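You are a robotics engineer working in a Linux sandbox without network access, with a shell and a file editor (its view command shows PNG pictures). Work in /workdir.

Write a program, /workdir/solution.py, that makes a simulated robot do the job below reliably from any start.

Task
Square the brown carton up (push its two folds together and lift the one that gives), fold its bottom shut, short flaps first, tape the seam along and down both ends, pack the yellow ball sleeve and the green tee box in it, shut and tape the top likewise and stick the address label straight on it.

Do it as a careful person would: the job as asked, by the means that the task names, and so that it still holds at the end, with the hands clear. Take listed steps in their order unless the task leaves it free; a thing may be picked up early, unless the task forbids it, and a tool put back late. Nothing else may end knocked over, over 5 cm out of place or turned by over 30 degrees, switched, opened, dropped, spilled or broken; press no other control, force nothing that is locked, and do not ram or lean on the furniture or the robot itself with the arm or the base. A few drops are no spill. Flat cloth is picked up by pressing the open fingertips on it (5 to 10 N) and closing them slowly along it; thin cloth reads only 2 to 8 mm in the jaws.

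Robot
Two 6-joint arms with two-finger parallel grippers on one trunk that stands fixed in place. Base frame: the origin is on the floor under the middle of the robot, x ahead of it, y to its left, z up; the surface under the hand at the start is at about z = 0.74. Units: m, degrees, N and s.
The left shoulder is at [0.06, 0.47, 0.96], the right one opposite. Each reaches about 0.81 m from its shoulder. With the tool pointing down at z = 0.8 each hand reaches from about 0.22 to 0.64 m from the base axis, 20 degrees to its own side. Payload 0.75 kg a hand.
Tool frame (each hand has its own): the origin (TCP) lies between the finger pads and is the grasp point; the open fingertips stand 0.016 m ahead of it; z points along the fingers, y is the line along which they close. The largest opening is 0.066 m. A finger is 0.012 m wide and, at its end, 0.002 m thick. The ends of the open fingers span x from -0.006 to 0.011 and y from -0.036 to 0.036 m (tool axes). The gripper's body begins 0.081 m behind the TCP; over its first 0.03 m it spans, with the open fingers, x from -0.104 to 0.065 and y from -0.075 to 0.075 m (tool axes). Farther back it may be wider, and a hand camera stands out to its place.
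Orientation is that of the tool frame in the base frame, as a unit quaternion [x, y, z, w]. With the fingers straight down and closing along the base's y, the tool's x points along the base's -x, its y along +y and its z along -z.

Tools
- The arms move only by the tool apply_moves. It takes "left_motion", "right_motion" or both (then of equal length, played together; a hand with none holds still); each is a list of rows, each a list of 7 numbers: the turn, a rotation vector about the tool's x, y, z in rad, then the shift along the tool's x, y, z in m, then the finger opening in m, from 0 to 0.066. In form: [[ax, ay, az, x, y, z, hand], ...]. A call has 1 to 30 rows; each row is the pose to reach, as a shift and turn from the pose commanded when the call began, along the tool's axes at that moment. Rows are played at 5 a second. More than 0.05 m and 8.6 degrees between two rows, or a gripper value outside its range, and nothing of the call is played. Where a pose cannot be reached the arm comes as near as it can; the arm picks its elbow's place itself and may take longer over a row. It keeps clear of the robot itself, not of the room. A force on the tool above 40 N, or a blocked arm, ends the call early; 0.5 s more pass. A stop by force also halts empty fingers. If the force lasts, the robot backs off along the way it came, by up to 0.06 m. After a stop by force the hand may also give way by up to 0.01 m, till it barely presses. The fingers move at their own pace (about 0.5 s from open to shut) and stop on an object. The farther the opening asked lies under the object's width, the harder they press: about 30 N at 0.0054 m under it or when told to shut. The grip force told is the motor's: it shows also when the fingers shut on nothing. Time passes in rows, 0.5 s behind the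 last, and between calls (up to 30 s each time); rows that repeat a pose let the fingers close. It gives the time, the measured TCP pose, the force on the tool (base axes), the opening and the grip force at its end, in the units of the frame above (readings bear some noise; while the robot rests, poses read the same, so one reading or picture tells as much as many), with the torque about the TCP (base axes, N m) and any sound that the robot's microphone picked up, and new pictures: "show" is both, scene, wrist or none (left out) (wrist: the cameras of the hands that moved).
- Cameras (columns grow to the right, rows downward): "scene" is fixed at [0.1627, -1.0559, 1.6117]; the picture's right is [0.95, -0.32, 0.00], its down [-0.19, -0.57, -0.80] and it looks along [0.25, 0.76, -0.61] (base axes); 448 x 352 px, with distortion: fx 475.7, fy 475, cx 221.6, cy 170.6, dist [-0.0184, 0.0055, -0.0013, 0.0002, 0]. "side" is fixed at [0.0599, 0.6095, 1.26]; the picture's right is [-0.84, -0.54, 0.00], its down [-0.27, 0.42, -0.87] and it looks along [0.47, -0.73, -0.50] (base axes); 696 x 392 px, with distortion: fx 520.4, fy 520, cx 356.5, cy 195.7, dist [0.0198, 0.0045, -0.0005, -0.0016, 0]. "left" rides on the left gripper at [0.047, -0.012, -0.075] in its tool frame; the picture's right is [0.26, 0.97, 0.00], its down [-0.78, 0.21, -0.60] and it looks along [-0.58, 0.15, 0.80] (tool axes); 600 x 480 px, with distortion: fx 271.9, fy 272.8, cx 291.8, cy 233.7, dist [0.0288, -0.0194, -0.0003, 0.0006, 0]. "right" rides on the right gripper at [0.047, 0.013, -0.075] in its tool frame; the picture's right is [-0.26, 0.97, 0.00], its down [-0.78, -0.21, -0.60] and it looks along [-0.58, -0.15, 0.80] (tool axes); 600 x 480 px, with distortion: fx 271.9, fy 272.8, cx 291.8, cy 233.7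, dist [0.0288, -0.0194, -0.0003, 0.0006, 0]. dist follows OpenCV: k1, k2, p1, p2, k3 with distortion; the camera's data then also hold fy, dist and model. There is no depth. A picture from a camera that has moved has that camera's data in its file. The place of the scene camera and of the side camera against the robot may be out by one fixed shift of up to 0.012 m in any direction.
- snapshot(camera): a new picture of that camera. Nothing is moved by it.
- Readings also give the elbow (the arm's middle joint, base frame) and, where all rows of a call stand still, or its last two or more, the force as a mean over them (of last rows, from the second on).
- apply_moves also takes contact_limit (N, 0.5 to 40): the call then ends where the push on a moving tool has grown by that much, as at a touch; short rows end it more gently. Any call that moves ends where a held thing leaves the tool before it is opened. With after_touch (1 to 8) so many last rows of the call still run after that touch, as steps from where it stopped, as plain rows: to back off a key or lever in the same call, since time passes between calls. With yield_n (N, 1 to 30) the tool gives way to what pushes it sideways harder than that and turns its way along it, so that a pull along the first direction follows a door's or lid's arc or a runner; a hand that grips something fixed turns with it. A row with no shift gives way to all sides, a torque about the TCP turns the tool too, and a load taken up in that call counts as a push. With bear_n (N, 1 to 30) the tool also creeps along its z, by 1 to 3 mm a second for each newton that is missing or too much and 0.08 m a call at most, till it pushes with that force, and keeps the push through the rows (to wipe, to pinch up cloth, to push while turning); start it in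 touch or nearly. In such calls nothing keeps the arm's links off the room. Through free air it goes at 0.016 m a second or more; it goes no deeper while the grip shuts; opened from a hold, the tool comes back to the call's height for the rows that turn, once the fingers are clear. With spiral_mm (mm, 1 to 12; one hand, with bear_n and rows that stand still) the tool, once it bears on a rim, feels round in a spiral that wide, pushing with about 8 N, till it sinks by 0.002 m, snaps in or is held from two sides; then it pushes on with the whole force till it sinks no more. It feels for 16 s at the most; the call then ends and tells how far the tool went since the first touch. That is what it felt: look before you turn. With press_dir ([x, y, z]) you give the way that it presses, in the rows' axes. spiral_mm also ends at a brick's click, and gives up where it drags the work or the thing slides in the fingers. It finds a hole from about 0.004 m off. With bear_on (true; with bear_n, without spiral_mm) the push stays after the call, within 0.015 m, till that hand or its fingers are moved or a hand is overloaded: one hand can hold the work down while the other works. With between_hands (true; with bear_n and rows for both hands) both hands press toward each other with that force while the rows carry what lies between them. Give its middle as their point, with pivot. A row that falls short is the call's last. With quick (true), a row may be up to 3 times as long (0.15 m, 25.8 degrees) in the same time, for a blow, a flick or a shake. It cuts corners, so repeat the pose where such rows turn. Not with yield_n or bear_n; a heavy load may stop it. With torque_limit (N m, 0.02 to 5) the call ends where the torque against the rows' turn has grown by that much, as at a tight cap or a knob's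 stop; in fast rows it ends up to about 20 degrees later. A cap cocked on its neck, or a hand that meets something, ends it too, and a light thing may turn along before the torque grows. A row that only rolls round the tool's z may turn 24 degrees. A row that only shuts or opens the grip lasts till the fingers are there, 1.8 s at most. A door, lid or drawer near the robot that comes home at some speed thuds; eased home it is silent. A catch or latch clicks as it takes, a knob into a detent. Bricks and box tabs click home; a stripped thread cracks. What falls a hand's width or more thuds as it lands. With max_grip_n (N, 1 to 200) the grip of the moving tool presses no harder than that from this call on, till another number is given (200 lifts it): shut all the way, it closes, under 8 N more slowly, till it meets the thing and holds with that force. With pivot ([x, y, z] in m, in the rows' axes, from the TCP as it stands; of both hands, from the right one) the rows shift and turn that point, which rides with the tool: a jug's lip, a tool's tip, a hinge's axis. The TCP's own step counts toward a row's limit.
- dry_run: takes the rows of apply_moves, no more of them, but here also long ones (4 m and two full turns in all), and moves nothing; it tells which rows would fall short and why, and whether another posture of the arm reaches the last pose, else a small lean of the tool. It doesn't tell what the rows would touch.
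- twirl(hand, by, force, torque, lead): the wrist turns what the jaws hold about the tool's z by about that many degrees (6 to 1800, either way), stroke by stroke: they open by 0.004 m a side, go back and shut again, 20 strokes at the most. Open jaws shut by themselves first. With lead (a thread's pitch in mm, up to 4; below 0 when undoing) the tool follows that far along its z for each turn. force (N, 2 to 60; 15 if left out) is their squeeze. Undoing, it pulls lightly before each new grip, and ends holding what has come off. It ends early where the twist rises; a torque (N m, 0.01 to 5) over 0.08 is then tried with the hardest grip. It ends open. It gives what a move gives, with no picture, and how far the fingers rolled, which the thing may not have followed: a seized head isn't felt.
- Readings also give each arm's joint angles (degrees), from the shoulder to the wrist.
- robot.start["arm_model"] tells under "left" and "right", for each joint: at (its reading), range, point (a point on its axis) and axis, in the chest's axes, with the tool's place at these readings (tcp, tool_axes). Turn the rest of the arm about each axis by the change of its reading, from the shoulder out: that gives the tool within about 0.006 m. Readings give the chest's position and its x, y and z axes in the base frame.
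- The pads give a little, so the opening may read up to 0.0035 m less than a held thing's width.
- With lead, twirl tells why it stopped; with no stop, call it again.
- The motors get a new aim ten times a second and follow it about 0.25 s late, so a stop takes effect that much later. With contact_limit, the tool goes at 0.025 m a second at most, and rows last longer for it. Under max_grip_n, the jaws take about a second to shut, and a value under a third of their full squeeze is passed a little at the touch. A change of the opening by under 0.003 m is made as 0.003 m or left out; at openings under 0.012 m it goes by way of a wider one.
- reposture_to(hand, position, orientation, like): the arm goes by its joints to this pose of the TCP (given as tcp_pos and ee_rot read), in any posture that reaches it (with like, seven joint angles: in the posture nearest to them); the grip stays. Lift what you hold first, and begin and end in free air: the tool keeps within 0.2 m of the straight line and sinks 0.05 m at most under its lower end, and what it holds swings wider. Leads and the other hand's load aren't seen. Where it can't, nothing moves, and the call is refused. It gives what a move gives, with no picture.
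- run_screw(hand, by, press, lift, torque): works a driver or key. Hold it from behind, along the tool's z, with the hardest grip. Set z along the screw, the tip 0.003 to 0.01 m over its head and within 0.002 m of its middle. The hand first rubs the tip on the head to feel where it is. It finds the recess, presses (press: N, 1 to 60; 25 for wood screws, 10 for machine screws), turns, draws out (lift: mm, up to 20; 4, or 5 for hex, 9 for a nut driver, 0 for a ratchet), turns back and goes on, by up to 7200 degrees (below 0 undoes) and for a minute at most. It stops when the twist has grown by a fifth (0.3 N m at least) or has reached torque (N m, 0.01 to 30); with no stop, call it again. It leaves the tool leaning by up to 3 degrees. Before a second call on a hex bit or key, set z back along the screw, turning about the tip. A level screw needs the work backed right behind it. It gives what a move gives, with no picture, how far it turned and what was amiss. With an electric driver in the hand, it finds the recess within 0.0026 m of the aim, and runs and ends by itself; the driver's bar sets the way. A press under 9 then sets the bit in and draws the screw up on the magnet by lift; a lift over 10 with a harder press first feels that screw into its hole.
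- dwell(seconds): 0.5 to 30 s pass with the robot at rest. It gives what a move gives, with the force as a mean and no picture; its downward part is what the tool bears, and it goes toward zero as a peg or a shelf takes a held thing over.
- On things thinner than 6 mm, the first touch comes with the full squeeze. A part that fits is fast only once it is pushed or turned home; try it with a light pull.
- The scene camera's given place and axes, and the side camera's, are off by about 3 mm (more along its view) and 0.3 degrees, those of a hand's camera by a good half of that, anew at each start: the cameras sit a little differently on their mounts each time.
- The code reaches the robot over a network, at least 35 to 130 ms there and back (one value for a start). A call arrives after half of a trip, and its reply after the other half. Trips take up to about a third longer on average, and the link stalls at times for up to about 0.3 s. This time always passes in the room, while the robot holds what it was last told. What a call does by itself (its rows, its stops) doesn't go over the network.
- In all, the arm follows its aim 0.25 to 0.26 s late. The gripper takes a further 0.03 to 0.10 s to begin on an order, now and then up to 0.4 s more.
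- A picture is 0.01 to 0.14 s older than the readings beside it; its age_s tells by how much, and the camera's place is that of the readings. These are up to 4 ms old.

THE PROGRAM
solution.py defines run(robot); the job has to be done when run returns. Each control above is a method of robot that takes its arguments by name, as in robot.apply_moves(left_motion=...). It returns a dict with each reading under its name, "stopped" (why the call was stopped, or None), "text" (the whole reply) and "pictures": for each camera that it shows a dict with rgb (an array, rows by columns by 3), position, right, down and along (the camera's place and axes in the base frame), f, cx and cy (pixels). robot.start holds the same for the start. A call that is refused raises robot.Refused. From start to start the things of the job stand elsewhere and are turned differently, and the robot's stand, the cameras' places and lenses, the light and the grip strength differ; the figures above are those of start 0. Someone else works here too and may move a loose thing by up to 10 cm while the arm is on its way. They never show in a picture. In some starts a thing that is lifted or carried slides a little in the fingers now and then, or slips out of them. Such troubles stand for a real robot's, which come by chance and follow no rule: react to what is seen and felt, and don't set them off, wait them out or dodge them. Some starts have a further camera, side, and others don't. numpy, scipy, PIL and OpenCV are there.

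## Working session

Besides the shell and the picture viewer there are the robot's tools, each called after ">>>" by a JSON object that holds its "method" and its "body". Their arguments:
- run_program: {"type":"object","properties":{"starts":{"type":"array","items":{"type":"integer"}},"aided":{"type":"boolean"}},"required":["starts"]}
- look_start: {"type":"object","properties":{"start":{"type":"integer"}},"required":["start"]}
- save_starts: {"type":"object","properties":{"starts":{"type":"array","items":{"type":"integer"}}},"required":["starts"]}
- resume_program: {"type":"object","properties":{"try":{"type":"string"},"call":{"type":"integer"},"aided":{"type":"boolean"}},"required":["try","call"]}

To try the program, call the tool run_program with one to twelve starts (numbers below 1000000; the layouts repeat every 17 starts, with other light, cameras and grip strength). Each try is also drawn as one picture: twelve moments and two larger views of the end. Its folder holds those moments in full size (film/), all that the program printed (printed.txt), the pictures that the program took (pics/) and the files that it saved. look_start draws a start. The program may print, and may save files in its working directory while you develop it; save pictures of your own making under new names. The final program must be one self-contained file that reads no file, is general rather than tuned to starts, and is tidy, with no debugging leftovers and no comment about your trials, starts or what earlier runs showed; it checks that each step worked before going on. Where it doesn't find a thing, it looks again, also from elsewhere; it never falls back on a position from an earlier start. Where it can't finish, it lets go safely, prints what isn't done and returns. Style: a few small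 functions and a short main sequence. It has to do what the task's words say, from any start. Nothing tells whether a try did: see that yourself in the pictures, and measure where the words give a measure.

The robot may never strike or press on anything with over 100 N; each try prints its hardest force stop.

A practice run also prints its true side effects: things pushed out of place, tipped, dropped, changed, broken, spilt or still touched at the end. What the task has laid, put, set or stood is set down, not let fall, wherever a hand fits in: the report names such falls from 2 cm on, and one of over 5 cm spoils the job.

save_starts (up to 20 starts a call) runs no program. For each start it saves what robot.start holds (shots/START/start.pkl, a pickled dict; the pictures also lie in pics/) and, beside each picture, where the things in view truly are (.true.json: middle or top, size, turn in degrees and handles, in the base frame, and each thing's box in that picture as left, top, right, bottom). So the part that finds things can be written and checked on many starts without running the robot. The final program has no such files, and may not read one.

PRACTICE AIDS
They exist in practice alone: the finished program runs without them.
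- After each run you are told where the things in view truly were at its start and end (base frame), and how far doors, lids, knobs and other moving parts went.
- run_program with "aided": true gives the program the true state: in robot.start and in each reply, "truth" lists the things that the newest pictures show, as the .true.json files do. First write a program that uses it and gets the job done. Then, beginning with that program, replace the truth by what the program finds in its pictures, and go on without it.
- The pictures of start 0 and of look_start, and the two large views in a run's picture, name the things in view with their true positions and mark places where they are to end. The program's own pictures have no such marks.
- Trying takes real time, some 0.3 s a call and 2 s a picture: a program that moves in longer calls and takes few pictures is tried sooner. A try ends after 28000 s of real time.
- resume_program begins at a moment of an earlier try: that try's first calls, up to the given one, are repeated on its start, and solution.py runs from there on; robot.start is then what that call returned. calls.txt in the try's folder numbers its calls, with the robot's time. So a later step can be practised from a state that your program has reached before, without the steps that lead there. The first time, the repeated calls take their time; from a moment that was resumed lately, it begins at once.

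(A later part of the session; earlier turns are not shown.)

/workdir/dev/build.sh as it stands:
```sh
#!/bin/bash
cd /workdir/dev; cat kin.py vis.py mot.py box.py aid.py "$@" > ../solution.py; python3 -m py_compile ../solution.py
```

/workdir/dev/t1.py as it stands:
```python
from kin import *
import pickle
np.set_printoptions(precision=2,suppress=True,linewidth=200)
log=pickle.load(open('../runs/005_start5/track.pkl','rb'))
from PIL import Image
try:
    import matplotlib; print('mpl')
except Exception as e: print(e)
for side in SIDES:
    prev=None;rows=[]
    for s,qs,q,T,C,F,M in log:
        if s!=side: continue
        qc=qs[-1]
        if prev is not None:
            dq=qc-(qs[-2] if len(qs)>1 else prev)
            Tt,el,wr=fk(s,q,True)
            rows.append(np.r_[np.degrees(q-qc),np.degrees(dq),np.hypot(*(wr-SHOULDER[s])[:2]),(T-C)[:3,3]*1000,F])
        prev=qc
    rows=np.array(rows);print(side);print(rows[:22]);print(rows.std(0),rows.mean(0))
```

```bash
cd /workdir; sed -n 1,330p new/e_steps.py
```

```text
# ---------------------------------------------------------------- setting down, and trying again

def put_down(arm, place):
    """Set down what the hand holds, and let go."""
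    hand, held = place @ inv(arm.in_hand), arm.held
    arm.begin(lambda: [moved(hand, 0.07 * Z), hand], margin=0.004)
    arm.move(moved(hand, 0.012 * Z))
    arm.leave(place)
    arm.move(moved(hand, 0.002 * Z), step=0.003)
    arm.jaws(min(arm.width + 0.025, OPEN))
    arm.shift(0.07 * Z, step=0.015)
    return held


def withdraw(arm):
    """Put back what the hand holds, and get it clear of whatever it touches."""
    arm.push = np.zeros(3)
    with suppress(Failed):
        if arm.held:
            put_down(arm, arm.origin)
        else:
            arm.let_go(max(arm.width, 0.035))


def seek(rig, thing, arms):
    """Look for a thing with these hands, from several sides if need be."""
    for around, reach in ((80, (0.12, 0.12, 0.8)), (40, (0.3, 0.3, 1.6)), (110, (0.5, 0.5, 1.6))):
        with suppress(Failed):
            for arm in arms:
                arm.watch(thing, around)
            return rig.locate(thing, reach=reach)
    raise Failed(f"the {thing.name} is lost")


def attempt(step, rig, thing, *more, arms=None):
    """Do a step on a thing; where that fails, get the hands clear, look again and begin the step anew."""
    for _ in range(3):
        try:
            return step(rig, thing, *more)
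        except Failed as why:
            print(f"Beginning a step anew, as {why}.")
        for arm in arms or rig.arms:
            withdraw(arm)
        seek(rig, thing, arms or rig.arms)
    return step(rig, thing, *more)


def slide(rig, carton, goal):
    """Drag the carton to a pose, with the right hand's fingertips pressed on its top."""
    arm, goal = rig.right, carton.placed(goal).T

    def path(lean, k):
        top, along = np.r_[carton.T[:2, 3], corners(carton.boxes())[:, 2].max()], carton.T[:3, 0]
        T = tool(top, tilt(along, lean), x=k * along)
        return [moved(T, 0.05 * Z), T, goal @ inv(carton.T) @ T]

    for _ in range(8):
        if distance(carton.T, goal) < 0.015 and angle(carton.T, goal) < 6:
            return
        _, start, end = path(*arm.begin(path, product((0, 10), (1, -1)), carton, OPEN))
        offset = arm.press(-8 * Z, start)
        circles = max(round(angle(start, end) / 12 - distance(start, end) / 0.1), 0)
        arm.move(*[moved(blend(start, end, s), offset + 0.015 * (heading(360 * circles * s + 180) + X))
                   for s in np.linspace(0, 1, 12 * circles + 2)[1:]], step=0.01)
        carton.T = blend(pose(goal[:3, 3], carton.T[:3, :3]), goal, 0.7)
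        arm.lift_off()
        rig.locate(carton, reach=(0.05, 0.05, 0.6))
    raise Failed("the carton does not slide into place")


# ---------------------------------------------------------------- squaring the carton

def fold(skew):
    """Where the fold that gives is, in the frame of the wall that lies on the table."""
    return LENGTH / 2 * X + WIDTH * heading(skew)


def on_lying(carton, tip, lean, x):
    """A tool pose given in the frame of the wall that lies on the table: x toward the fold that gives, y up."""
    return carton.T @ carton.wall(2) @ tool(tip, rot(Z, lean) @ -Y, x=x)


def at_low_fold(carton, off=0.0):
    return on_lying(carton, np.array([-LENGTH / 2 - 0.001 - off, -CARD, 0]), 45, -Z)


def at_high_fold(carton, skew, off=0.0):
    return on_lying(carton, fold(skew) + [0.005 + off, 0.001, 0], -38, X)


def on_upper_wall(carton, skew, side):
    along, lean = {"left": (0.16, 35), "right": (0.04, -17)}[side]
    return on_lying(carton, fold(skew) + [-along, 0.005, 0], lean, SIGN[side] * X)


def from_above(*path):
    return [moved(path[0], 0.06 * Z), *path]


def push_folds(rig, carton):
    """Push the two folds together and lift the one that gives, till the walls stand upright."""
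    left, right = rig.arms
    first = carton.skew if carton.skew > 10 else 0
    left.begin(lambda: from_above(at_low_fold(carton, 0.012)), work=carton, width=0.0, margin=0.005)
    right.begin(lambda: from_above(at_high_fold(carton, first, 0.012), at_high_fold(carton, 90)), work=carton, width=OPEN)
    low = moved(at_low_fold(carton), left.press(-4 * Z, at_low_fold(carton, 0.012)))
    offset = np.zeros(3) if first else right.press(-4 * Z, at_high_fold(carton, 0, 0.012))
    right.move(moved(at_high_fold(carton, first, 0.012), offset), step=0.01)
    foot = (carton.T @ carton.wall(2))[:3, :3]
    for skew, force in ((0, 0), (0, 22), (0, 22), (3, 22), (10, 22), (20, 22), (40, 12), (60, 10), (75, 10), (88, 6)):
        if skew >= first:
            right.push = force * foot @ unit(-LENGTH / 2 * X - fold(skew) - 0.05 * Y * (skew > 20))
            left.push, right.push = -right.push * [1, 1, 0] - 3 * Z, right.push - 3 * Z * (skew == 0)
            rig.both(*[(low, moved(at_high_fold(carton, skew), offset))] * 2, step=0.005 if skew < 40 else 0.01)
    vars(carton).update(vars(carton.skewed(91)), spread=RACKING)
    left.push, right.push = np.zeros(3), -2 * foot[:, 0] - 11 * Z
    rig.both(*[(left.aim, right.aim)] * 3)
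    left.shift(0.015 * Z - 0.02 * foot[:, 0], step=0.005)


def overbend(rig, carton):
    """While the left hand keeps the walls up, the right one takes over and bends them on, for they spring back."""
    left, right = rig.arms

    def top(side, skew=None):
        return on_upper_wall(carton, skew or carton.skew, side)

    left.begin(lambda: from_above(top("left")), work=carton, width=OPEN)
    if carton.skew < 75:
        raise Failed("the fold did not give")
    left.press(-10 * Z, top("left"))
    right.push = np.zeros(3)
    right.move(moved(right.aim, 0.015 * Z), moved(top("right"), 0.015 * Z), step=0.008)
    offset = right.press(-10 * Z, top("right"))
    left.lift_off()
    left.watch(carton, 100)
    for skew in (100, 110, 120, 130, 134):
        right.push = carton.T[:3, 0] - np.interp(skew, (100, 120), (10, 3)) * Z
        right.move(moved(top("right", skew), offset), step=0.01)
    right.push = np.zeros(3)
    right.move(*[moved(top("right", skew), offset) for skew in range(130, 75, -5)], step=0.01)
    vars(carton).update(vars(carton.skewed(80)))
    right.lift_off()


def square(rig, carton):
    if carton.skew < 10:
        slide(rig, carton, rig.squaring_place)
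    push_folds(rig, carton)
    overbend(rig, carton)
    rig.locate(carton)
    if carton.skew < 65:
        raise Failed("the carton fell flat again")


def over_edge(x, lean, k):
    """The tool's pose in a flap's frame, with the jaws over the flap's end."""
    return tool(np.array([x, -CARD / 2, FLAP - 0.028]), rot(Y, lean) @ -Z, y=k * Y)


def standing_up(carton, place, lean, k):
    """The path of the hand that takes the lying carton by its topmost flap and stands it at a place."""
    goal, hold = carton.placed(place).T, carton.crease(3) @ over_edge(0, lean, k)
    taken = carton.T @ swung(hold, rot(X, 15))
    halfway = blend(carton.T, goal, 0.4)
    halfway[2, 3] = TABLE + 0.19
    return [backed(taken, 0.06), taken, halfway @ hold, moved(goal, 0.045 * Z) @ hold, moved(goal, 0.001 * Z) @ hold]


STANDING_UP = list(product((-10, -20, -35, -50, -65), (1, -1)))


def stand_up(rig, carton):
    arm = rig.right
    path = partial(standing_up, carton, rig.bench)
    _, taken, *rest = path(*arm.begin(path, STANDING_UP, carton, 0.04, dislike=lambda lean, k: abs(lean + 20) / 100))
    arm.grasp(taken, 22, 0.001, 0.014)
    arm.take(carton)
    arm.move(*rest, step=0.012)
    arm.leave(rig.bench)
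    carton.spread = FLAPPING
    arm.let_go()


# ---------------------------------------------------------------- folding the flaps

def beside(rig, arm, side):
    """What the hand has to keep clear of while it works on a flap."""
    return arm.obstacles(rig.carton) + carried(rig.carton.T, rig.carton.parts(but=side))


def take_flap(arm, T):
    arm.grasp(T, 22, 0.001, 0.012)


def hold(rig, carton, arm, place):
    """Take the near long flap and slide the carton to a place."""
    def path(lean, k):
        hand = carton.crease(2, carton.upper[2]) @ over_edge(0.07 * SIGN[arm.side], lean * SIGN[arm.side], k)
        return [backed(carton.T @ hand, 0.06), carton.T @ hand, carton.placed(place).T @ hand]

    option = arm.begin(path, product((15, 30, 45, 60), (1, -1)), carton, 0.035, dislike=lambda lean, k: ((lean - 35) / 60) ** 2)
    _, start, end = path(*option)
    take_flap(arm, start)
    arm.move(moved(end, 0.002 * Z), end, step=0.01)
    carton.T = carton.placed(place).T


def crease_short(rig, carton):
    """Break the right short flap's crease by bending it in the jaws, or else a push on it would rack the walls."""
    arm = rig.right

    def bent(x, lean, k, folds):
        return [moved(carton.flap(1, a), 0.002 * Z) @ over_edge(x, lean, k) for a in folds]

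    def path(x, lean, k, to):
        poses = bent(x, lean, k, np.linspace(carton.upper[1], to, 4))
        return [backed(poses[0], 0.06), *poses]

    *grip, to = arm.begin(path, product((-0.035, 0, 0.035), range(-45, 46, 15), (1, -1), (36, 42, 48)), carton, 0.035,
                          boxes=beside(rig, arm, 1), dislike=lambda x, lean, k, to: (lean / 90) ** 2 - to / 25)
    take_flap(arm, path(*grip, to)[1])
    arm.move(*bent(*grip, np.r_[np.linspace(carton.upper[1], to, 12), np.linspace(to, 20, 5)]))
    carton.upper[1] = 20
    arm.let_go()


def push_short(rig, carton, side, to):
    """Push a short flap over with the shut fingertips, close to the wall that is held; gives the way back."""
    arm, near = rig.arms[side], 1 - 2 * side

    def pushing(option, folds, off=0.0):
        sway, lean, k = option
        tips = [rot(X, -a) @ [0.042 * near, -CARD - 0.002 - off, 0.056] for a in folds]
        return [carton.flap(side, 0) @ tool(tip, rot(Y, sway) @ tilt(Y, lean), x=k * X) for tip in tips]

    def path(*option):
        return pushing(option, [carton.upper[side]], 0.045) + pushing(option, np.linspace(carton.upper[side], to, 5))

    option = arm.begin(path, product(range(-30, 31, 15), (15, 30), (1, -1)), carton, 0.0, boxes=beside(rig, arm, side))
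    arm.move(*pushing(option, [carton.upper[side]], 0.008))
    arm.move(*pushing(option, np.linspace(carton.upper[side], to, 28)), step=0.005)
    carton.upper[side] = 90
    return pushing(option, np.linspace(to, 50, 8)) + pushing(option, [40], 0.04)


def pinch_short(rig, carton):
    """Pinch the right short flap down against its wall, so that it springs back no further than shut."""
    arm = rig.right

    def path(x, sway, k):
        return [carton.flap(1, 0) @ tool(np.array([x, y, z]), rot(Y, -sway) @ -Z, x=k * X)
                for y, z in ((0.018, 0.07), (0.018, -0.026), (0, -0.026))]

    above, wide, narrow = path(*arm.begin(path, product((0.015, 0.03, 0.04, 0.05), (10, 20, 30), (1, -1)), carton, OPEN,
                                          look=False, boxes=beside(rig, arm, 1), margin=0.02))
    arm.move(wide, step=0.008)
    with suppress(Failed):  # the flap's end slips along the pad, which the robot may take for a loss
        arm.move(*[blend(wide, narrow, s) for s in (0.25, 0.5, 0.75)], grip=[0.055, 0.045, 0.035])
    with suppress(Failed):
        arm.move(narrow, narrow, grip=0.009)
    with suppress(Failed):
        arm.move(*[blend(narrow, wide, s) for s in (0.5, 1, 1)], grip=[0.04, 0.055, 0.055])
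    arm.move(wide, above, grip=0.055)
    carton.upper[1] = 90


def bend_long(rig, carton, side, back_to):
    """The right hand takes a long flap by its side edge, bends it over and eases it back a way; it keeps hold."""
    arm, end = rig.right, 1 if side == 2 else -1

    def bent(lean, k, folds):
        hand = tool(np.array([end * (LENGTH / 2 - 0.023), -CARD / 2, 0.06]), rot(Y, end * lean) @ -Z, y=k * Y)
        return [carton.flap(side, a) @ hand for a in folds]

    def path(*grip):
        poses = bent(*grip, np.linspace(carton.upper[side], 78, 4))
        return [backed(poses[0], 0.06), *poses]

    grip = arm.begin(path, product((60, 75, 90, 105), (1, -1)), carton, 0.035, boxes=beside(rig, arm, side),
                     dislike=lambda lean, k: ((lean - 90) / 60) ** 2)
    take_flap(arm, path(*grip)[1])
    if side == 2:
        carton.T = carton.placed(rig.bench).T
        arm.move(path(*grip)[1], step=0.01)
    arm.move(*bent(*grip, np.r_[np.linspace(carton.upper[side], 78, 16), np.linspace(78, back_to, 6)]))
    carton.upper[side] = back_to - 3


def on_flaps(rig, carton, way):
    """Bring the left hand over the seam; gives its poses on a way of places across and above the seam."""
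    def path(lean, k):
        return [carton.T @ tool(np.array([0.065, y, TOP + z]), tilt(-X, lean), y=k * Y) for y, z in way]

    return path(*rig.left.begin(path, product((30, 40, 45), (1, -1)), carton, OPEN, dislike=lambda lean, k: -lean / 100))


def press_flaps(rig, carton, T):
    if rig.left.press(-15 * Z, T)[2] > 0.008:
        raise Failed("the flaps do not lie flat")
    carton.upper[:] = 90


def shut_right(rig, carton):
    """Fold the right short flap in, while the left hand holds the carton."""
    if not carton.lower.any() and carton.upper[1] < 12:
        crease_short(rig, carton)
    hold(rig, carton, rig.left, rig.bench)
    rig.right.move(*push_short(rig, carton, 1, 110), step=0.01)
    carton.upper[1] = 56
    pinch_short(rig, carton)


def shut_left(rig, carton):
    """Fold the left short flap in, and the far long flap over it, which then keeps it from coming up."""
    hold(rig, carton, rig.right, rig.bench)
    rig.left.let_go()
    way_back = push_short(rig, carton, 0, 99)
    rig.right.let_go()
    bend_long(rig, carton, 3, 33)
    rig.right.let_go()
    rig.left.move(*way_back, step=0.01)
    rig.left.watch(carton)


def shut_long(rig, carton):
    """Fold the near long flap over, and press both long flaps down with the left hand, which stays there."""
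    bend_long(rig, carton, 2, 62)
```

```bash
cd /workdir; sed -n 331,760p new/e_steps.py; cat new/f_main.py
```

```text
    _, *over, half, flat = on_flaps(rig, carton, ((-0.027, 0.097), (-0.027, 0.055), (-0.004, 0.044), (0.002, 0.025), (0, 0.002)))
    rig.left.move(*over, step=0.008)
    rig.left.push = -6 * Z
    rig.left.move(half, step=0.004)
    rig.right.let_go(0.025)
    press_flaps(rig, carton, flat)


def shut(rig, carton):
    for step in (shut_right, shut_left, shut_long):
        attempt(step, rig, carton)


# ---------------------------------------------------------------- taping

def take_gun(rig, gun):
    """Take the gun by the front of its handle; as it is lifted, it tips till the handle's end bears on the hand."""
    arm = rig.right
    taken = tool(np.array([-0.046, -0.018, -0.016]), tilt(X, 34), x=-X)
    arm.begin(lambda: from_above(gun.T @ taken), work=gun, width=0.045, margin=0.002)
    arm.grasp(gun.T @ taken, 200, 0.012, 0.026)
    arm.take(gun)
    arm.in_hand = inv(tool(np.array([-0.051, -0.019, -0.0186]), tilt(X, 38), x=-X))
    arm.shift(0.12 * Z, step=0.01)


def rolling(rig, x, z, lean=0.0, pry=0.0):
    """The tool's pose with the gun upright and its roller x along the seam and z above the carton's top."""
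    R = rot(Y, lean) @ axes(Y, x=-Z)
    T = pose(np.array([x, 0, TOP + z]) - R @ ROLLER, R) @ inv(rig.right.in_hand)
    return rig.carton.T @ swung(T, rot(Y, -pry))


WALL, TAPE_START, TAPE_END = -LENGTH / 2 - CARD - ROLLER_RADIUS, -0.048, 0.03


def roll_up(rig, carton):
    """Stick the tape's end on the right wall and roll it up to the wall's edge."""
    arm, hand = rig.right, partial(rolling, rig)
    arm.begin(lambda: [hand(WALL - 0.04, 0.02), hand(WALL, TAPE_START, 8), hand(WALL, TAPE_START, 8, 18), hand(WALL, 0.012),
                       hand(TAPE_END, 0.012), hand(TAPE_END, 0.11, -25)], work=carton, look=False)
    rig.locate(carton, rig.gun)
    arm.move(hand(WALL - 0.04, 0.02), hand(WALL - 0.02, TAPE_START, 8))
    arm.push = 4 * carton.T[:3, 0]
    for pry in range(8, 24, 3):
        arm.move(hand(WALL, TAPE_START, 8, pry), step=0.005)
        if rig.heard("rip"):
            break
    arm.move(hand(WALL, TAPE_START, 8, pry + 2), hand(WALL, 0.002, 8, pry + 2), step=0.003)
    arm.push = np.zeros(3)
    arm.move(hand(WALL - 0.003, 0.004, 8), hand(WALL, 0.026, 4), step=0.005)


def roll_along(rig, carton):
    """Roll the tape on along the seam to beyond its middle, and cut it."""
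    arm, hand = rig.right, partial(rolling, rig)
    rig.locate(carton, rig.gun)
    arm.move(hand(WALL + 0.024, 0.024), hand(WALL + 0.024, 0.016), step=0.005)
    offset = arm.press(-9 * Z, hand(WALL + 0.024, ROLLER_RADIUS))
    arm.move(moved(hand(TAPE_END, ROLLER_RADIUS), offset), step=0.008)
    arm.push = np.zeros(3)
    arm.move(hand(TAPE_END, 0.04), hand(TAPE_END, 0.11, -25), step=0.01)
    rig.locate(carton, rig.gun)


def tape_strip(rig, gun):
    """Lay a strip from the right wall to beyond the seam's middle, while the left hand holds the flaps down."""
    take_gun(rig, gun)
    roll_up(rig, rig.carton)
    roll_along(rig, rig.carton)
    put_down(rig.right, rig.right.origin)
    rig.right.watch(rig.carton)
    top = grid(np.arange(-0.1, 0.015, 0.005), (-0.01, 0.01), TOP + 0.001)
    wall = np.array([[-LENGTH / 2 - CARD - 0.001, y, TOP - down] for y in (-0.01, 0.01) for down in np.arange(0.005, 0.04, 0.004)])
    if min(rig.shows(TAPE, at(rig.carton.T, points)) for points in (top, wall)) < 0.85:
        raise Failed("the tape has gaps")


def squeeze(rig, carton, way, holds, options, force, dislike=None):
    """Squeeze the carton between the hands and lead it along way(); a hold gives a hand's pose on it at a step of that."""
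    hands = []
    for arm, grip in zip(rig.arms, holds):
        def path(*option):
            return [T @ grip(k, *option, off) for k, T, off in
                    [(0, way()[0], 0.05), *[(k, T, 0) for k, T in enumerate(way())], (-1, way()[-1], 0.05)]]

        option = arm.begin(path, options, carton, OPEN, boxes=arm.obstacles(carton), dislike=dislike)
        hands.append(lambda k, off, grip=grip, option=option: carton.T @ grip(k, *option, off))
    rig.both(*[[hand(0, off) for hand in hands] for off in (0.05, 0.004)], step=0.01)
    for k, carton.T in [(0, carton.T), *enumerate(way())]:
        pair = [hand(k, 0) for hand in hands]
        rig.right.push = force * unit((at(pair[0], 0.016 * Z) - at(pair[1], 0.016 * Z)) * [1, 1, 0])
        rig.left.push = -rig.right.push
        rig.both(pair, step=0.012, turn=4)
    rig.left.push = rig.right.push = np.zeros(3)
    rig.both([hand(-1, 0.006) for hand in hands], step=0.003)
    rig.both([hand(-1, 0.05) for hand in hands], step=0.01)


def at_corner(out, _, roll, lean, k, off):
    """The open fingertips astride one of the carton's upright edges; `out` is the level way out of that corner."""
    R = rot(out, roll) @ axes(tilt(-out, 90 - lean), y=k * np.cross(Z, out))
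    inward = OPEN / 2 * np.cos(np.radians(roll)) - 0.007 * np.sin(np.radians(lean))
    corner = np.sign(out) * [LENGTH / 2 + CARD, WIDTH / 2 + CARD, 0] + (HEIGHT / 2 - 0.016 - OPEN / 2 * abs(R[2, 1])) * Z
    return tool(corner + (off - inward) * out, R[:, 2], y=R[:, 1])


def turn(rig, carton, to):
    """Turn the shut carton on the bench to this angle, by two opposite corners."""
    def way():
        return [blend(carton.T, carton.placed(swung(rig.bench, rot(Z, to))).T, s) for s in np.linspace(0, 1, 5)]

    out = max(map(heading, (45, 135, 225, 315)), key=lambda corner: way()[2][1, :3] @ corner)
    squeeze(rig, carton, way, [partial(at_corner, out), partial(at_corner, -out)],
            list(product(range(-30, 31, 15), (35, 50, 62), (1, -1))), 6,
            lambda roll, lean, k: abs(roll) / 200 + abs(lean - 45) / 100)
    seek(rig, carton, rig.arms)
    if angle(carton.T, swung(rig.bench, rot(Z, to))) > 12:
        raise Failed("the carton did not turn far enough")


def hold_shut(rig, carton):
    press_flaps(rig, carton, on_flaps(rig, carton, ((0, 0.05), (0, 0.003)))[1])


def tape(rig, carton):
    """Tape the seam in two halves, with a half turn of the carton between them."""
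    carton.spread = RACKING
    attempt(tape_strip, rig, rig.gun, arms=[rig.right])
    rig.left.lift_off()
    attempt(turn, rig, carton, 90)
    attempt(turn, rig, carton, 180)
    carton.T = carton.T @ pose(R=rot(Z, 180))
    attempt(hold_shut, rig, carton)
    attempt(tape_strip, rig, rig.gun, arms=[rig.right])
    rig.left.lift_off()


def flip(rig, carton):
    """Turn the carton over about its seam, between the open fingertips of both hands."""
    turns = np.linspace(0, 180, 7)
    leans = 11 * np.cos(np.radians(np.r_[0, turns, 180]))

    def way():
        over = [swung(rig.bench, rot(Y, a)) for a in turns]
        return [carton.T, *[moved(T, 0.195 * Z) for T in over], moved(over[-1], (TOP - 0.002) * Z)]

    def on_wall(side, step, k, off):
        tip = np.array([0, -CARD - off - 0.007 * abs(np.sin(np.radians(leans[step]))), -0.008])
        return carton.wall(side) @ tool(tip, rot(X, -leans[step]) @ Y, y=k * X)

    squeeze(rig, carton, way, [partial(on_wall, 0), partial(on_wall, 1)], [(1,), (-1,)], 10)
    vars(carton).update(vars(carton.placed(rig.bench, skew=90.0, upper=np.zeros(4), lower=np.full(4, 90.0))),
                        spread=FLAPPING * (np.arange(11) != 6))
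    seek(rig, carton, rig.arms)


# ---------------------------------------------------------------- the goods

def astride(thing, along, lean, turn_by, depth=0.016):
    """The tool's pose in the frame of one of the goods, with the jaws on its long sides."""
    (_, half), = thing.bright
    return pose(R=rot(Z, turn_by)) @ tool(np.array([along * (half[0] - 0.016), 0, half[2] - depth]), tilt(X, lean), x=-X)


def pick(arm, thing, grips):
    """Take one of the goods by the best of these grips, and lift it."""
    def path(*grip):
        return from_above(thing.T @ astride(thing, *grip))

    above, taken = path(*arm.begin(path, grips, thing, OPEN, dislike=lambda along, lean, *_: abs(lean) / 200 + abs(along) / 4))
    across = 2 * thing.bright[0][1][1]
    arm.grasp(taken, 15, across - 0.006, across + 0.002)
    arm.take(thing)
    arm.move(above, step=0.015)


def unfit(rig, thing, T):
    """How badly this place suits one of the goods while the carton is worked on."""
    boxes = carried(T, thing.parts())
    x, y, _ = corners(boxes).T
    return (lacking(gap(boxes, rig.work_room), 0.02) ** 0.5 + lacking(gap(boxes, rig.boxes(thing)), 0.04)
            + lacking(min(x.min() - rig.near_edge, rig.left_end - y.max()), 0.012)
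            + lacking(0.62 - np.linalg.norm((T[:3, 3] - SHOULDER["left"])[:2]), 0.05) ** 0.5)


def park(rig, thing):
    """Move one of the goods out of the way; where the left hand cannot reach it, the right one passes it on."""
    grips = list(product((0,), range(-45, 46, 15), (0, 180), (0.02,)))
    places = [(pose(p, rot(Z, a)),) for a in range(0, 360, 45)
              for p in grid(np.arange(0.25, 0.64, 0.03), np.arange(-0.02, 0.5, 0.03), thing.T[2, 3])]
    for arm in (rig.left, rig.right, rig.left):
        cost, *_ = arm.choose(lambda *grip: from_above(thing.T @ astride(thing, *grip)), grips, thing)
        if cost < 2.5 and unfit(rig, thing, thing.T) > 0.3:
            pick(arm, thing, grips)
            _, place, _ = arm.choose(lambda T: from_above(T @ inv(arm.in_hand)), places,
                                     dislike=lambda T: 4 * unfit(rig, thing, T) + np.linalg.norm(T[:2, 3] - [0.42, 0.28]))
            put_down(arm, *place or [arm.origin])
            rig.locate(thing)
            if arm is rig.right:
                arm.watch(rig.carton)
    if unfit(rig, thing, thing.T) > 1.5:
        raise Failed(f"the {thing.name} is still in the way")


def pack(rig, thing, along, roll, incline):
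    """Lay one of the goods across the carton's floor. The hand only fits in leaning, with its fingers near the far wall."""
    arm, carton, floor = rig.left, rig.carton, 0.0055 - HEIGHT / 2

    def inside(x, height, yaw=0.0, rolled=0.0):
        R = rot(Z, yaw) @ rot(Y, -rolled)
        return carton.T @ tool(rot(Z, yaw) @ [0, -0.052, 0] + [x, 0, floor + height], R @ tilt(-Y, 32), x=R @ Y)

    def path(yaw):
        return [inside(0, 0.25, yaw), inside(0, 0.175, yaw), inside(0, 0.165), inside(along, 0.1, 0, roll), inside(along, 0.05, 0, roll)]

    pick(arm, thing, [(1, 32 - incline, a) for a in (0, 180)])
    yaw, = arm.begin(path, [(50,), (-50,)], carton)
    arm.move(*path(yaw), step=0.015)
    arm.shift(-0.025 * Z, contact_limit=7)
    arm.leave(pose(thing.T[:3, 3], axes(Z, x=thing.T[:3, 0])), carton.T[2, 3] + floor)
    arm.jaws(arm.width + 0.011)
    arm.move(inside(along, 0.1, 0, roll), inside(0, 0.15), backed(inside(0, 0.15), 0.08), step=0.015)
    rig.things.remove(thing)


def fill(rig, carton):
    attempt(hold, rig, carton, rig.left, rig.packing_place)
    rig.left.let_go()
    attempt(pack, rig, rig.sleeve, 0.039, 9, 3)
    attempt(pack, rig, rig.tees, -0.023, 0, 12)


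# ---------------------------------------------------------------- the label

def on_label(sway, k):
    """The tool's pose in the label's frame, with the jaws over the label's free end."""
    R = rot(Y, 15) @ rot(Z, -sway)
    return tool(np.array([0.015 - LABEL[0] / 2, 0.018 * np.sin(np.radians(sway)), 0]), R @ X, y=k * R @ Z)


def label_place(carton):
    return carton.T @ pose([0, 0.039, TOP], rot(Z, 180))


def laying(place, grip, height, ahead=0.0):
    """The tool's pose while it lowers the label to a place, far end first."""
    held = (0.015 - LABEL[0] / 2) * X
    return place @ pose(held + [ahead, 0, height], rot(Y, 8)) @ pose(-held) @ on_label(*grip)


def peel(rig, feeder):
    """Take the label from the feeder, with the carton slid out of the way for that; gives the grip."""
    arm, carton = rig.left, rig.carton
    on_bench = label_place(carton.placed(rig.bench))

    def path(*grip):
        T = feeder.T @ on_label(*grip)
        return [backed(T, 0.05), T, *[moved(T, feeder.T[:3, :3] @ by) for by in ([-0.003, 0, 0.015], [-0.023, 0, 0.045], [-0.05, 0, 0.1])]]

    def awkward(place):
        boxes = carton.placed(place).boxes()
        return (arm.choose(path, grips, feeder, arm.obstacles(carton) + boxes)[0] + lacking(gap(boxes, rig.boxes(carton)), 0.03)
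                + distance(place, rig.bench))

    grips = [grip for grip in product((0, 20, 35, 50), (1, -1))
             if arm.choose(lambda: [laying(on_bench, grip, 0.005)], boxes=FURNITURE)[0] < 3]
    slide(rig, carton, min([moved(rig.bench, -aside * Y) for aside in np.arange(0, 0.32, 0.02)], key=awkward))
    rig.right.watch(carton)
    grip = arm.begin(path, grips, feeder, 0.024, dislike=lambda sway, k: abs(sway - 20) / 100)
    _, taken, *peeled = path(*grip)
    arm.grasp(taken, 200, -1, 0.003)
    arm.take(Thing("label", WHITE, feeder.bright).placed(feeder.T, floor=None))
    arm.move(*peeled, step=0.005)
    return grip


def stick_label(rig, feeder):
    """Lay the label on a long flap, hold its far half down while the left hand lets go, and press it on."""
    (left, right), carton = rig.arms, rig.carton
    grip = peel(rig, feeder)
    label = left.held
    slide(rig, carton, rig.bench)
    right.watch(carton)
    left.begin(lambda: [laying(label_place(carton), grip, height) for height in (0.09, 0.005)], work=carton)
    left.move(laying(label_place(carton), grip, 0.045))
    label.T = label.T @ pose(-0.007 * Z, rot(Y, 9))
    rig.locate(label, carton, reach=(0.025, 0.025, 0.2))
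    place = label_place(carton)
    off = inv(place) @ label.T
    aimed = place @ inv(pose(off[:3, 3] * [1, 1, 0], rot(Z, bearing(off[:, 0]))))
    left.move(laying(aimed, grip, 0.045), laying(aimed, grip, 0.025, 0.004), laying(aimed, grip, 0.005), step=0.005)
    left.leave(place, place[2, 3])

    def pad(x, lean, k):
        return place @ tool(np.array([x, 0, 0.003]), tilt(-X, lean), y=k * Y)

    option = right.begin(lambda *option: from_above(pad(0.03, *option), pad(0, *option)), product((25, 35), (1, -1)), carton,
                         0.028, look=False)
    offset = right.press(-6 * Z, pad(0.03, *option))
    with suppress(Failed):
        left.move(*[moved(left.aim, 0.004 * Z)] * 2, grip=0.008)
    left.move(moved(left.aim, -0.03 * place[:3, 0]), step=0.004, grip=0.008)
    left.shift(0.05 * Z - 0.05 * place[:3, 0])
    left.watch(carton)
    for x in np.linspace(0.04, -0.04, 7):
        right.push = np.zeros(3)
        right.move(moved(right.aim, 0.006 * Z), moved(pad(x, *option), offset + 0.006 * Z))
        right.push = -8 * Z
        right.move(*[moved(pad(x, *option), offset)] * 2)
    right.lift_off()
    right.watch(carton)
    rig.locate(label, carton)
    return label


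def label_carton(rig, carton):
    off = inv(label_place(carton)) @ attempt(stick_label, rig, rig.feeder).T
    if abs(bearing(off[:, 0])) > 8:
        raise Failed("the label lies askew")


# ---------------------------------------------------------------- where to work

def standing(x, y):
    return pose([x, y, TABLE], axes(Z, x=Y))


def turning_room(place):
    return [(place @ pose(0.13 * Z, rot(Z, a)), np.array([0.127, 0.034, 0.13])) for a in range(0, 180, 30)]


def carton_room(place):
    return carried(place, [block([-0.108, -0.078, 0], [0.108, 0.078, 0.18])])


def best_place(rig, fixed, room, wish):
    """The place near the wished one where the standing carton has its room(place) and stays on the table."""
    def cost(place):
        return (lacking(gap(room(place), fixed), 0.025) + lacking(place[0, 3] - rig.near_edge - 0.07, 0.035)
                + np.abs(place[:2, 3] - wish) @ [2, 4])

    return min([standing(*wish + shift[:2]) for shift in grid(np.arange(-0.12, 0.1, 0.01), np.arange(-0.1, 0.04, 0.01))], key=cost)


def squaring_room(rig, flat):
    """What the flat carton sweeps on its way to where it lies, and what it sweeps as it is squared there."""
    return ([box for s in (0.25, 0.5, 0.75) for box in flat.placed(blend(rig.carton.T, flat.T, s)).boxes()],
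            [box for skew in (flat.skew, 90, 135) for box in flat.skewed(skew).boxes()])


def squaring_cost(rig, fixed, place):
    flat = rig.carton.placed(place)
    cost = sum(lacking(gap(boxes, fixed), 0.02) for boxes in squaring_room(rig, flat))
    cost += lacking(min(at(place, [x, 0, 0.04])[0] for x in (-0.2, 0.2)) - rig.near_edge, 0.02)
    cost += angle(place, rig.carton.T) / 100 + distance(place, rig.bench)
    for arm, path, options in (
            (rig.left, lambda: [at_low_fold(flat, 0.012)], [()]),
            (rig.left, lambda: [on_upper_wall(flat, 90, "left")], [()]),
            (rig.right, lambda: [at_high_fold(flat, skew, 0.012) for skew in (0, 45, 90)], [()]),
            (rig.right, lambda: [on_upper_wall(flat, skew, "right") for skew in (80, 135)], [()]),
            (rig.right, partial(standing_up, flat.skewed(80), rig.bench), STANDING_UP)):
        if cost < 4:
            cost += arm.choose(path, options, boxes=fixed)[0]
        else:
            return np.inf
    return cost


def plan_places(rig):
    """Choose where the carton is folded and taped, packed, and squared, and what room all that takes."""
    things, rig.things = rig.things, [rig.feeder, rig.gun]
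    fixed = rig.furniture[1:] + rig.boxes()
    rig.bench = best_place(rig, fixed, turning_room, np.array([0.41, -0.04]))
    rig.packing_place = best_place(rig, fixed, carton_room, np.array([rig.bench[0, 3], 0.03]))
    places = [pose(p, rot(Z, a) @ axes(-X, x=Y)) for a in range(-20, 41, 10)
              for p in grid(np.arange(0.32, 0.52, 0.02), np.arange(-0.32, -0.09, 0.025))]
    rig.squaring_place = min(places, key=partial(squaring_cost, rig, fixed))
    flat, rig.things = rig.carton.placed(rig.squaring_place), things
    rig.work_room = (turning_room(rig.bench) + carton_room(rig.packing_place) + sum(squaring_room(rig, flat), [])
                     + carried(rig.bench, [block([0, -0.08, 0], [0.24, 0.08, 0.1])])
                     + carried(flat.T @ flat.wall(2), [block([-0.25, 0, -0.06], [0, 0.1, 0.06])]))


def clear_bench(rig, _):
    plan_places(rig)
    for thing in sorted((rig.sleeve, rig.tees), key=lambda thing: -thing.T[1, 3]):
        attempt(park, rig, thing)
    rig.left.watch(rig.carton)


# ---------------------------------------------------------------- the job

JOB = [("clear the bench", clear_bench),
       ("square the carton", partial(attempt, square)),
       ("stand it up", partial(attempt, stand_up)),
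       ("shut its bottom", shut),
       ("tape its bottom", tape),
       ("turn it over", partial(attempt, flip)),
       ("pack it", fill),
       ("shut its top", shut),
       ("tape its top", tape),
       ("stick the label on", label_carton)]


def find_things(rig):
    for _ in range(2):
        with suppress(Failed):
            return look_round(rig)
    look_round(rig)


def run(robot):
    rig, done = Rig(robot), 0
    try:
        find_things(rig)
        for _, step in JOB:
            step(rig, rig.carton)
            done += 1
    except (Failed, robot.Refused) as why:
        print(f"Stopped, as {why}. Not done: {', '.join(what for what, _ in JOB[done:])}.")
        for arm in rig.arms:
            withdraw(arm)
```

```bash
cd /workdir; cat new/h.py new/mk.py new/mock.py new/build.sh; cat last.sh; ls runs | tail -5
```

```text
# ================================================================ development harness
import base64, builtins, io, pickle, sys, time, traceback, zlib
np.set_printoptions(suppress=True, linewidth=220)
H = type("H", (), dict(calls=0, point=0, skip=None, truth={}, rig=None, locs=[], shares=[], snaps=[], t0=time.process_time()))
LOG = open("log.txt", "w")
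NAMES = {"carton": "brown carton", "ball sleeve": "yellow ball sleeve", "tee box": "green tee box", "tape gun": "red tape gun",
         "label feeder": "address label", "label": "address label"}


def print(*a):
    builtins.print(*a, file=LOG, flush=True)


def mm(v):
    return "[" + " ".join("%.0f" % (1000 * x) for x in np.ravel(v)) + "]"


def where(skip=()):
    f, out = sys._getframe(2), []
    while f and len(out) < 2:
        n = f.f_code.co_name
        if n not in skip and n[0] not in "<_" and n not in ("attempt", "run", "begin", "watch", "locate", "seek", "choose"): out.append(n)
        f = f.f_back
    return "/".join(out[::-1])


class Proxy:
    def __init__(self, robot):
        self.robot, self.start, self.Refused = robot, robot.start, robot.Refused

    def __getattr__(self, name):
        def _call(**k):
            reply = getattr(self.robot, name)(**k)
            H.calls += 1
            if name == "snapshot": H.snaps.append(H.calls)
            for t in reply.get("truth") or []: H.truth[t["name"]] = dict(t, call=H.calls)
            if name != "snapshot":
                for line in reply["text"].splitlines():
                    if line.startswith("heard") and "rip" not in line or "out of reach" in line: print("  #%d" % H.calls, where(), line[:150])
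                if reply.get("stopped"): print("  #%d STOP" % H.calls, where(("play", "move", "both", "shift", "jaws", "repose")), reply["stopped"][:110])
            return reply
        return _call


def live(rig):
    out = {"rig": rig, "left": rig.left, "right": rig.right}
    out.update({"cam_" + c.name: c for c in rig.cameras})
    out.update({n: getattr(rig, n) for n in ("carton", "sleeve", "tees", "feeder", "gun") if hasattr(rig, n)})
    return out


def dump(rig, extra=None):
    objs = live(rig); ids = {id(o): k for k, o in objs.items()}
    ids.update({id(v): "G" + k for k, v in globals().items() if isinstance(v, Colour) or isinstance(v, type) and v.__module__ == Rig.__module__})
    f = io.BytesIO(); p = pickle.Pickler(f); p.persistent_id = lambda o: ids.get(id(o))
    state = {k: {a: ({x: y for x, y in b.items() if x not in ("pictures", "truth")} if a == "last" else b) for a, b in vars(o).items() if a != "robot"} for k, o in objs.items()}
    p.dump((state, extra))
    return zlib.compress(pickle.dumps(({k: type(o).__name__ for k, o in objs.items()}, f.getvalue())))


def restore(blob, objs=None):
    kinds, data = pickle.loads(zlib.decompress(blob))
    objs = objs or {k: object.__new__(globals()[c]) for k, c in kinds.items()}
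    u = pickle.Unpickler(io.BytesIO(data)); u.persistent_load = lambda k: globals()[k[1:]] if k[0] == "G" else objs[k]
    state, extra = u.load()
    for k, v in state.items(): vars(objs[k]).update(v)
    return objs, extra


def checkpoint(name):
    """True if the step is to be skipped."""
    H.point += 1
    if H.skip is not None:
        if H.point < H.skip: return True
        H.skip = None; restore(RESUME, H.objs); H.rig.note(H.rig.robot.dwell(seconds=0.5)); patch(H.rig)
    elif not MOCK:
        H.rig.note(H.rig.robot.dwell(seconds=0.5))
    if not MOCK: open("state%02d.bin" % H.point, "wb").write(dump(H.rig, (H.point, H.calls, H.job, H.job_point)))
    print("== %d %s #%d t=%.0f cpu=%.0f" % (H.point, name, H.calls, H.rig.last["time"], time.process_time() - H.t0))
    if H.point == STOP: raise KeyboardInterrupt


def flaps():
    g = lambda n: H.truth.get("brown carton " + n)
    a = lambda n: "%3.0f" % g(n)["now"] if g(n) and g(n)["call"] > H.calls - 5 else "  -"
    return "w%s%s b%s t%s" % (a("right wall"), a("left wall"), *["".join(" " + a(f"{s} {w} flap") for s in ("left", "right", "front", "back")) for w in ("bottom", "top")])


def against(thing):
    t = H.truth.get(NAMES[thing.name])
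    if not t or t["call"] < H.calls - 5: return ""
    if thing.name == "carton":
        off = min([at(thing.T @ thing.wall(s), [0, -CARD / 2, 0]) - t["centre"] for s in (2, 3)], key=np.linalg.norm)
        return "err %s %.0f %s" % (mm(off), (bearing(thing.T[:3, 0]) - t["yaw"] + 90) % 180 - 90, flaps())
    if thing.name == "tape gun" and not thing.floor:
        d = inv(thing.T)[:3, :3] @ unit(np.array(t["centre"]) - t["handles"][0])
        return "err %s dir %.0f %.0f grip %s %s" % (mm(thing.T[:3, 3] - t["centre"]), bearing(d) - 10.4, np.degrees(d[2]), mm(inv(H.rig.right.in_hand)[:3, 3]), inv(H.rig.right.in_hand)[:3, 2].round(2))
    return "err %s %.0f tilt %s" % (mm(thing.T[:3, 3] - t["centre"]), (bearing(thing.T[:3, 0]) - t["yaw"] - 90 * ("label" in thing.name) + 90) % 180 - 90, t["tilt"])


def traced():
    _attempt, _locate, _refine, _choose, _begin, _press, _shows, _grasp = attempt, Rig.locate, refine, Arm.choose, Arm.begin, Arm.press, Rig.shows, Arm.grasp

    def _a(step, rig, thing, *more, **k):
        if not checkpoint(step.__name__ + " " + thing.name): return _attempt(step, rig, thing, *more, **k)

    def _r(views, things, others, slack):
        out = _refine(views, things, others, slack); H.shares.append(round(out[2], 2)); H.used = "".join(v.camera.name[:2] + " " for v in views)
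        return out

    def _l(rig, *things, **k):
        H.shares, H.snaps, H.used, before, blob = [], [], "", [a.chain.base[:3, 3] for a in rig.arms], dump(rig, (things, k))
        try:
            d = _locate(rig, *things, **k)
        except Failed:
            print("  #%d LOST %s %s" % (H.calls, where(), things[0].name), H.shares, H.used, against(things[0])); raise
        finally:
            H.locs.append((H.calls, H.snaps, blob, dict(H.truth), {a: b for a, b in rig.last.items() if a not in ("pictures", "truth")})); pickle.dump(H.locs, open("locs.pkl", "wb"))
        c = things[0]
        print("  #%d see %s %s" % (H.calls, where(), c.name), *H.shares, H.used + "d=%.0f" % (d * 1000), *[mm(a.chain.base[:3, 3] - b) for a, b in zip(rig.arms, before)],
              "%s %.0f" % (mm(c.T[:2, 3]), bearing(c.T[:3, 0])), "sk %.0f %s" % (c.skew, c.upper.round().astype(int)) if c.name == "carton" else "", *[against(t) for t in things])
        return d

    def _c(arm, *a, **k):
        H.chosen = _choose(arm, *a, **k)
        return H.chosen

    def _b(arm, *a, **k):
        if H.skip is not None: return
        try: return _begin(arm, *a, **k)
        finally:
            c = H.chosen
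            if sys._getframe(1).f_code.co_name != "watch" and (VERBOSE or c[0] > 1): print("  %s %s cost %.2f" % (arm.side[0], where(), c[0]), c[1] if c[1] is None else np.round(c[1], 3).tolist(), c[2] is not None and np.degrees(c[2]).round().astype(int))

    def _p(arm, force, T):
        off = _press(arm, force, T)
        if not MOCK: print("  #%d press %s %s" % (H.calls, arm.side[0], where()), mm(off), np.round(H.rig.last[arm.side + "_wrist_force"]))
        return off

    def _s(rig, colour, points):
        v = _shows(rig, colour, points); print("  #%d shows %s %.2f" % (H.calls, where(), v)); return v

    def _g(arm, *a):
        try: _grasp(arm, *a)
        finally:
            if not MOCK: print("  #%d grasp %s %s w=%.1f f=%.0f" % (H.calls, arm.side[0], where(("take_flap",)), arm.width * 1000, H.rig.last[arm.side + "_grip_force"]))

    _play = Rig.play
    Rig.play = lambda rig, *a, **k: None if H.skip is not None else _play(rig, *a, **k)
    globals().update(attempt=_a, refine=_r)
    Arm.choose, Arm.begin, Arm.press, Arm.grasp = _c, _b, _p, _g
    if not MOCK: Rig.locate, Rig.shows = _l, _s


def patch(rig):
    pass


RESUME, STOP, MOCK, VERBOSE = None, None, False, True


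def run(robot):
    traced(); first = 0
    if RESUME:
        H.objs, (H.skip, H.calls, first, H.point) = restore(RESUME)
        rig = H.rig = H.objs["rig"]; rig.robot = Proxy(robot)
    else:
        rig = H.rig = Rig(Proxy(robot))
    try:
        if not RESUME:
            find_things(rig)
            for t in H.truth.values(): t["call"] = H.calls
            print("edges %.3f %.3f" % (rig.near_edge, rig.left_end), "clutter", [mm(corners([b])[[0, -1]]) for b in rig.furniture[2:]], H.shares)
            for t in rig.things: print("  ", t.name, mm(t.T[:3, 3]), "%.0f" % bearing(t.T[:3, 0]), against(t)[:22])
        for H.job in range(first, len(JOB)):
            H.job_point, (what, step) = H.point, JOB[H.job]
            if not isinstance(step, partial): checkpoint(what); step(rig, rig.carton)
            else: attempt(*step.args, rig, rig.carton)
            if H.job == 0: print("places", mm(rig.bench[:2, 3]), mm(rig.packing_place[:2, 3]), mm(rig.squaring_place[:2, 3]), "%.0f" % bearing(rig.squaring_place[:3, 0]), *["%s %.0f" % (mm(t.T[:2, 3]), bearing(t.T[:3, 0])) for t in (rig.sleeve, rig.tees)])
        print("DONE #%d t=%.0f cpu=%.0f" % (H.calls, rig.last["time"], time.process_time() - H.t0))
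    except KeyboardInterrupt:
        pass
    except Exception:
        print("FAILED #%d" % H.calls, "".join(traceback.format_exc().splitlines(True)[-7:]))
    if not MOCK:
        for c in rig.cameras: rig.robot.snapshot(camera=c.name)
        print("end", flaps())
"""mk.py [run_dir point] [stop=N] [extra.py ...]: builds solution.py with the harness, resuming at a checkpoint."""
import sys, subprocess, base64, re, glob
a = sys.argv[1:]; extra = [x for x in a if x.endswith('.py')]; stop = [x for x in a if x.startswith('stop=')]; a = [x for x in a if x not in extra + stop]
tail = ''
if a:
    d = glob.glob(f'/workdir/runs/{a[0]}*')[0]
    tail += 'RESUME = base64.b64decode(%r)\n' % base64.b64encode(open(f'{d}/state{int(a[1]):02d}.bin', 'rb').read()).decode()
    print(d.replace('/workdir/', ''), [l for l in open(d + '/log.txt') if l.startswith(f'== {a[1]} ')])
if stop: tail += f'STOP = {stop[0][5:]}\n'
open('/tmp/tail.py', 'w').write(tail)
subprocess.run(['/workdir/new/build.sh', 'h.py', *extra, '/tmp/tail.py'])
"""mock.py [-v] layouts...: kinematics-only run of the code base."""
import sys, os, pickle, glob, time, subprocess
V = '-v' in sys.argv; args = [a for a in sys.argv[1:] if a != '-v']
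if len(args) > 1:
    from concurrent.futures import ThreadPoolExecutor
    for o in ThreadPoolExecutor(2).map(lambda a: subprocess.run([sys.executable, __file__, a] + ['-v'] * V, capture_output=True, text=True, env=dict(os.environ, OMP_NUM_THREADS='1', OPENBLAS_NUM_THREADS='1')), args): print(o.stdout + o.stderr[-800:], end='', flush=True)
    sys.exit()
n = int(args[0]); os.makedirs(f'/tmp/mock{n}', exist_ok=True); os.chdir(f'/tmp/mock{n}')
for f in sorted(glob.glob('/workdir/new/[a-f]_*.py')) + ['/workdir/new/h.py']: exec(compile(open(f).read(), f, 'exec'))
MOCK, VERBOSE = True, V
st = pickle.load(open(f'/workdir/shots/{n}/start.pkl', 'rb'))
class R:
    class Refused(Exception): pass
    def __init__(s): s.start = st; s.s = dict(st, stopped=None, text=''); s.q = {h: np.radians(np.delete(st[h + '_joint angles'], 2)) for h in SIDES}
    def out(s, dt):
        s.s = dict(s.s, time=s.s['time'] + dt, **{h + '_joint angles': np.insert(np.degrees(q), 2, 0) for h, q in s.q.items()}); return s.s
    def apply_moves(s, **k):
        for h in SIDES:
            if h + '_motion' in k:
                c = Chain(h); T = c.forward(s.q[h]); rows = k[h + '_motion']
                s.q[h] = c.follow(s.q[h], [T @ pose(w[3:6], turned(w[:3])) for w in rows])[-1]; s.s[h + '_width'] = rows[-1][6] or getattr(s, 'w', 0)
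        return s.out(0.5 + len(rows) / 5)
    def reposture_to(s, hand, position, orientation, like): s.q[hand] = np.radians(np.delete(like, 2)); return s.out(2)
    def dwell(s, seconds): return s.out(seconds)
robot = R()
Chain.lag = lambda *a: 0
Rig.locate = lambda *a, **k: 0.0
Rig.shows = lambda *a: 1.0
_grasp0 = Arm.grasp
def _mg(arm, T, force, least, most):
    robot.w = max((least + most) / 2, 0); _grasp0(arm, T, force, least, most); robot.w = 0
Arm.grasp = _mg
def look_round(rig):
    Ts, (rig.near_edge, rig.left_end), rig.furniture = pickle.load(open('/workdir/new/layouts.pkl', 'rb'))[n]
    things = [Carton(), cuboid("ball sleeve", YELLOW, 0.135, 0.046, 0.046), cuboid("tee box", GREEN, 0.095, 0.05, 0.03), label_feeder(), tape_gun()]
    rig.carton, rig.sleeve, rig.tees, rig.feeder, rig.gun = rig.things = [t.placed(T) for t, T in zip(things, Ts)]
    for a in rig.arms: a.repose(HOME)
run(robot)
builtins.print(f'--- layout {n}\n' + ''.join(l for l in open('log.txt') if V or not l.startswith(('==', '   ', 'edges'))or l.startswith('    ')), end='')
#!/bin/bash
cd /workdir/new; cat [a-f]_*.py "$@" > ../solution.py; python3 -m py_compile ../solution.py
#!/bin/bash
# usage: last.sh [pattern] [cols] [scale]  -> prints log of the newest run, montage of pics in v/a.png
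cd /workdir; d=$(ls -d runs/* | sort | tail -1); echo $d
grep -v "^travel" $d/log.txt 2>/dev/null | cut -c1-220 | tail -${N:-70}; tail -8 $d/printed.txt | cut -c1-200
f=$(ls $d/pics/*.png | grep -v /000_ | grep -E "${1:-.}"); [ -n "$f" ] && python3 mont.py v/a.png ${2:-3} ${3:-0.8} $f
072_start13
072_start16
072_start4
072_start5
072_start9
```

```bash
cd /workdir/new; time python3 mock.py -v 13; cat t1.py
```

```text
--- layout 13
edges 0.306 0.348 clutter ['[760 -480 0 980 -80 1040]'] []
   carton [484 -302 746] 90 
   ball sleeve [500 112 763] 9 
   tee box [460 -9 755] 74 
   label feeder [605 30 815] -0 
   tape gun [528 -628 769] 10 
== 1 clear the bench #2 t=4 cpu=0
== 2 park ball sleeve #2 t=4 cpu=13
  l park/pick cost 0.11 [0.0, 15.0, 0.0, 0.02] [ 44  43  67 -13  61  58]
  l park/put_down cost 0.03 [] [ 31  15 114 -12  38  40]
== 3 park tee box #13 t=20 cpu=17
  l park/pick cost 1.25 [0.0, 30.0, 180.0, 0.02] [ 41  56  50  30  64 -76]
  l park/put_down cost 0.10 [] [  9  45  70  33  65 -95]
FAILED #26                ^^^^^^^^^^^^^^^^^^^^^^^^^^^^^^^^^^^^^^^^^^^^^^^^^^^^^^^^^^^^^^^^^^^^^^^^^^^^^^^^^^^^^^^^^^^^^
  File "/workdir/new/h.py", line 132, in _b
    try: return _begin(arm, *a, **k)
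                ~~~~~~^^^^^^^^^^^^^^
  File "/workdir/new/c_motion.py", line 196, in begin
    raise Failed(f"the {self.side} hand has no room for its work")
Failed: the left hand has no room for its work

"""Replays the survey pickles through look_round and stores the layouts."""
exec(open('off.py').read()); import os
L = pickle.load(open('layouts.pkl', 'rb')) if os.path.exists('layouts.pkl') else {}
for n in map(int, sys.argv[1:]):
    t0 = time.time(); rig, shots, truth = load(n); survey = lambda rig: shots
    look_round(rig)
    print(n, 't %.0f' % (time.time() - t0), 'edges %.3f %.3f' % (rig.near_edge, rig.left_end), [corners([b])[[0, -1]].tolist() for b in rig.furniture[2:]])
    for t, name in zip(rig.things, ('brown carton', 'yellow ball sleeve', 'green tee box', 'address label', 'red tape gun')):
        p = (t.T @ t.wall(2))[:3, 3] if t is rig.carton else t.T[:3, 3]
        print('   ', name, ((p - truth[name]['centre']) * 1000).round(), round(bearing(t.T[:3, 0])), truth[name]['yaw'])
    L[n] = [t.T for t in rig.things], (rig.near_edge, rig.left_end), rig.furniture
pickle.dump(L, open('layouts.pkl', 'wb'))
real	0m20.906s
user	0m21.045s
sys	0m0.036s
```

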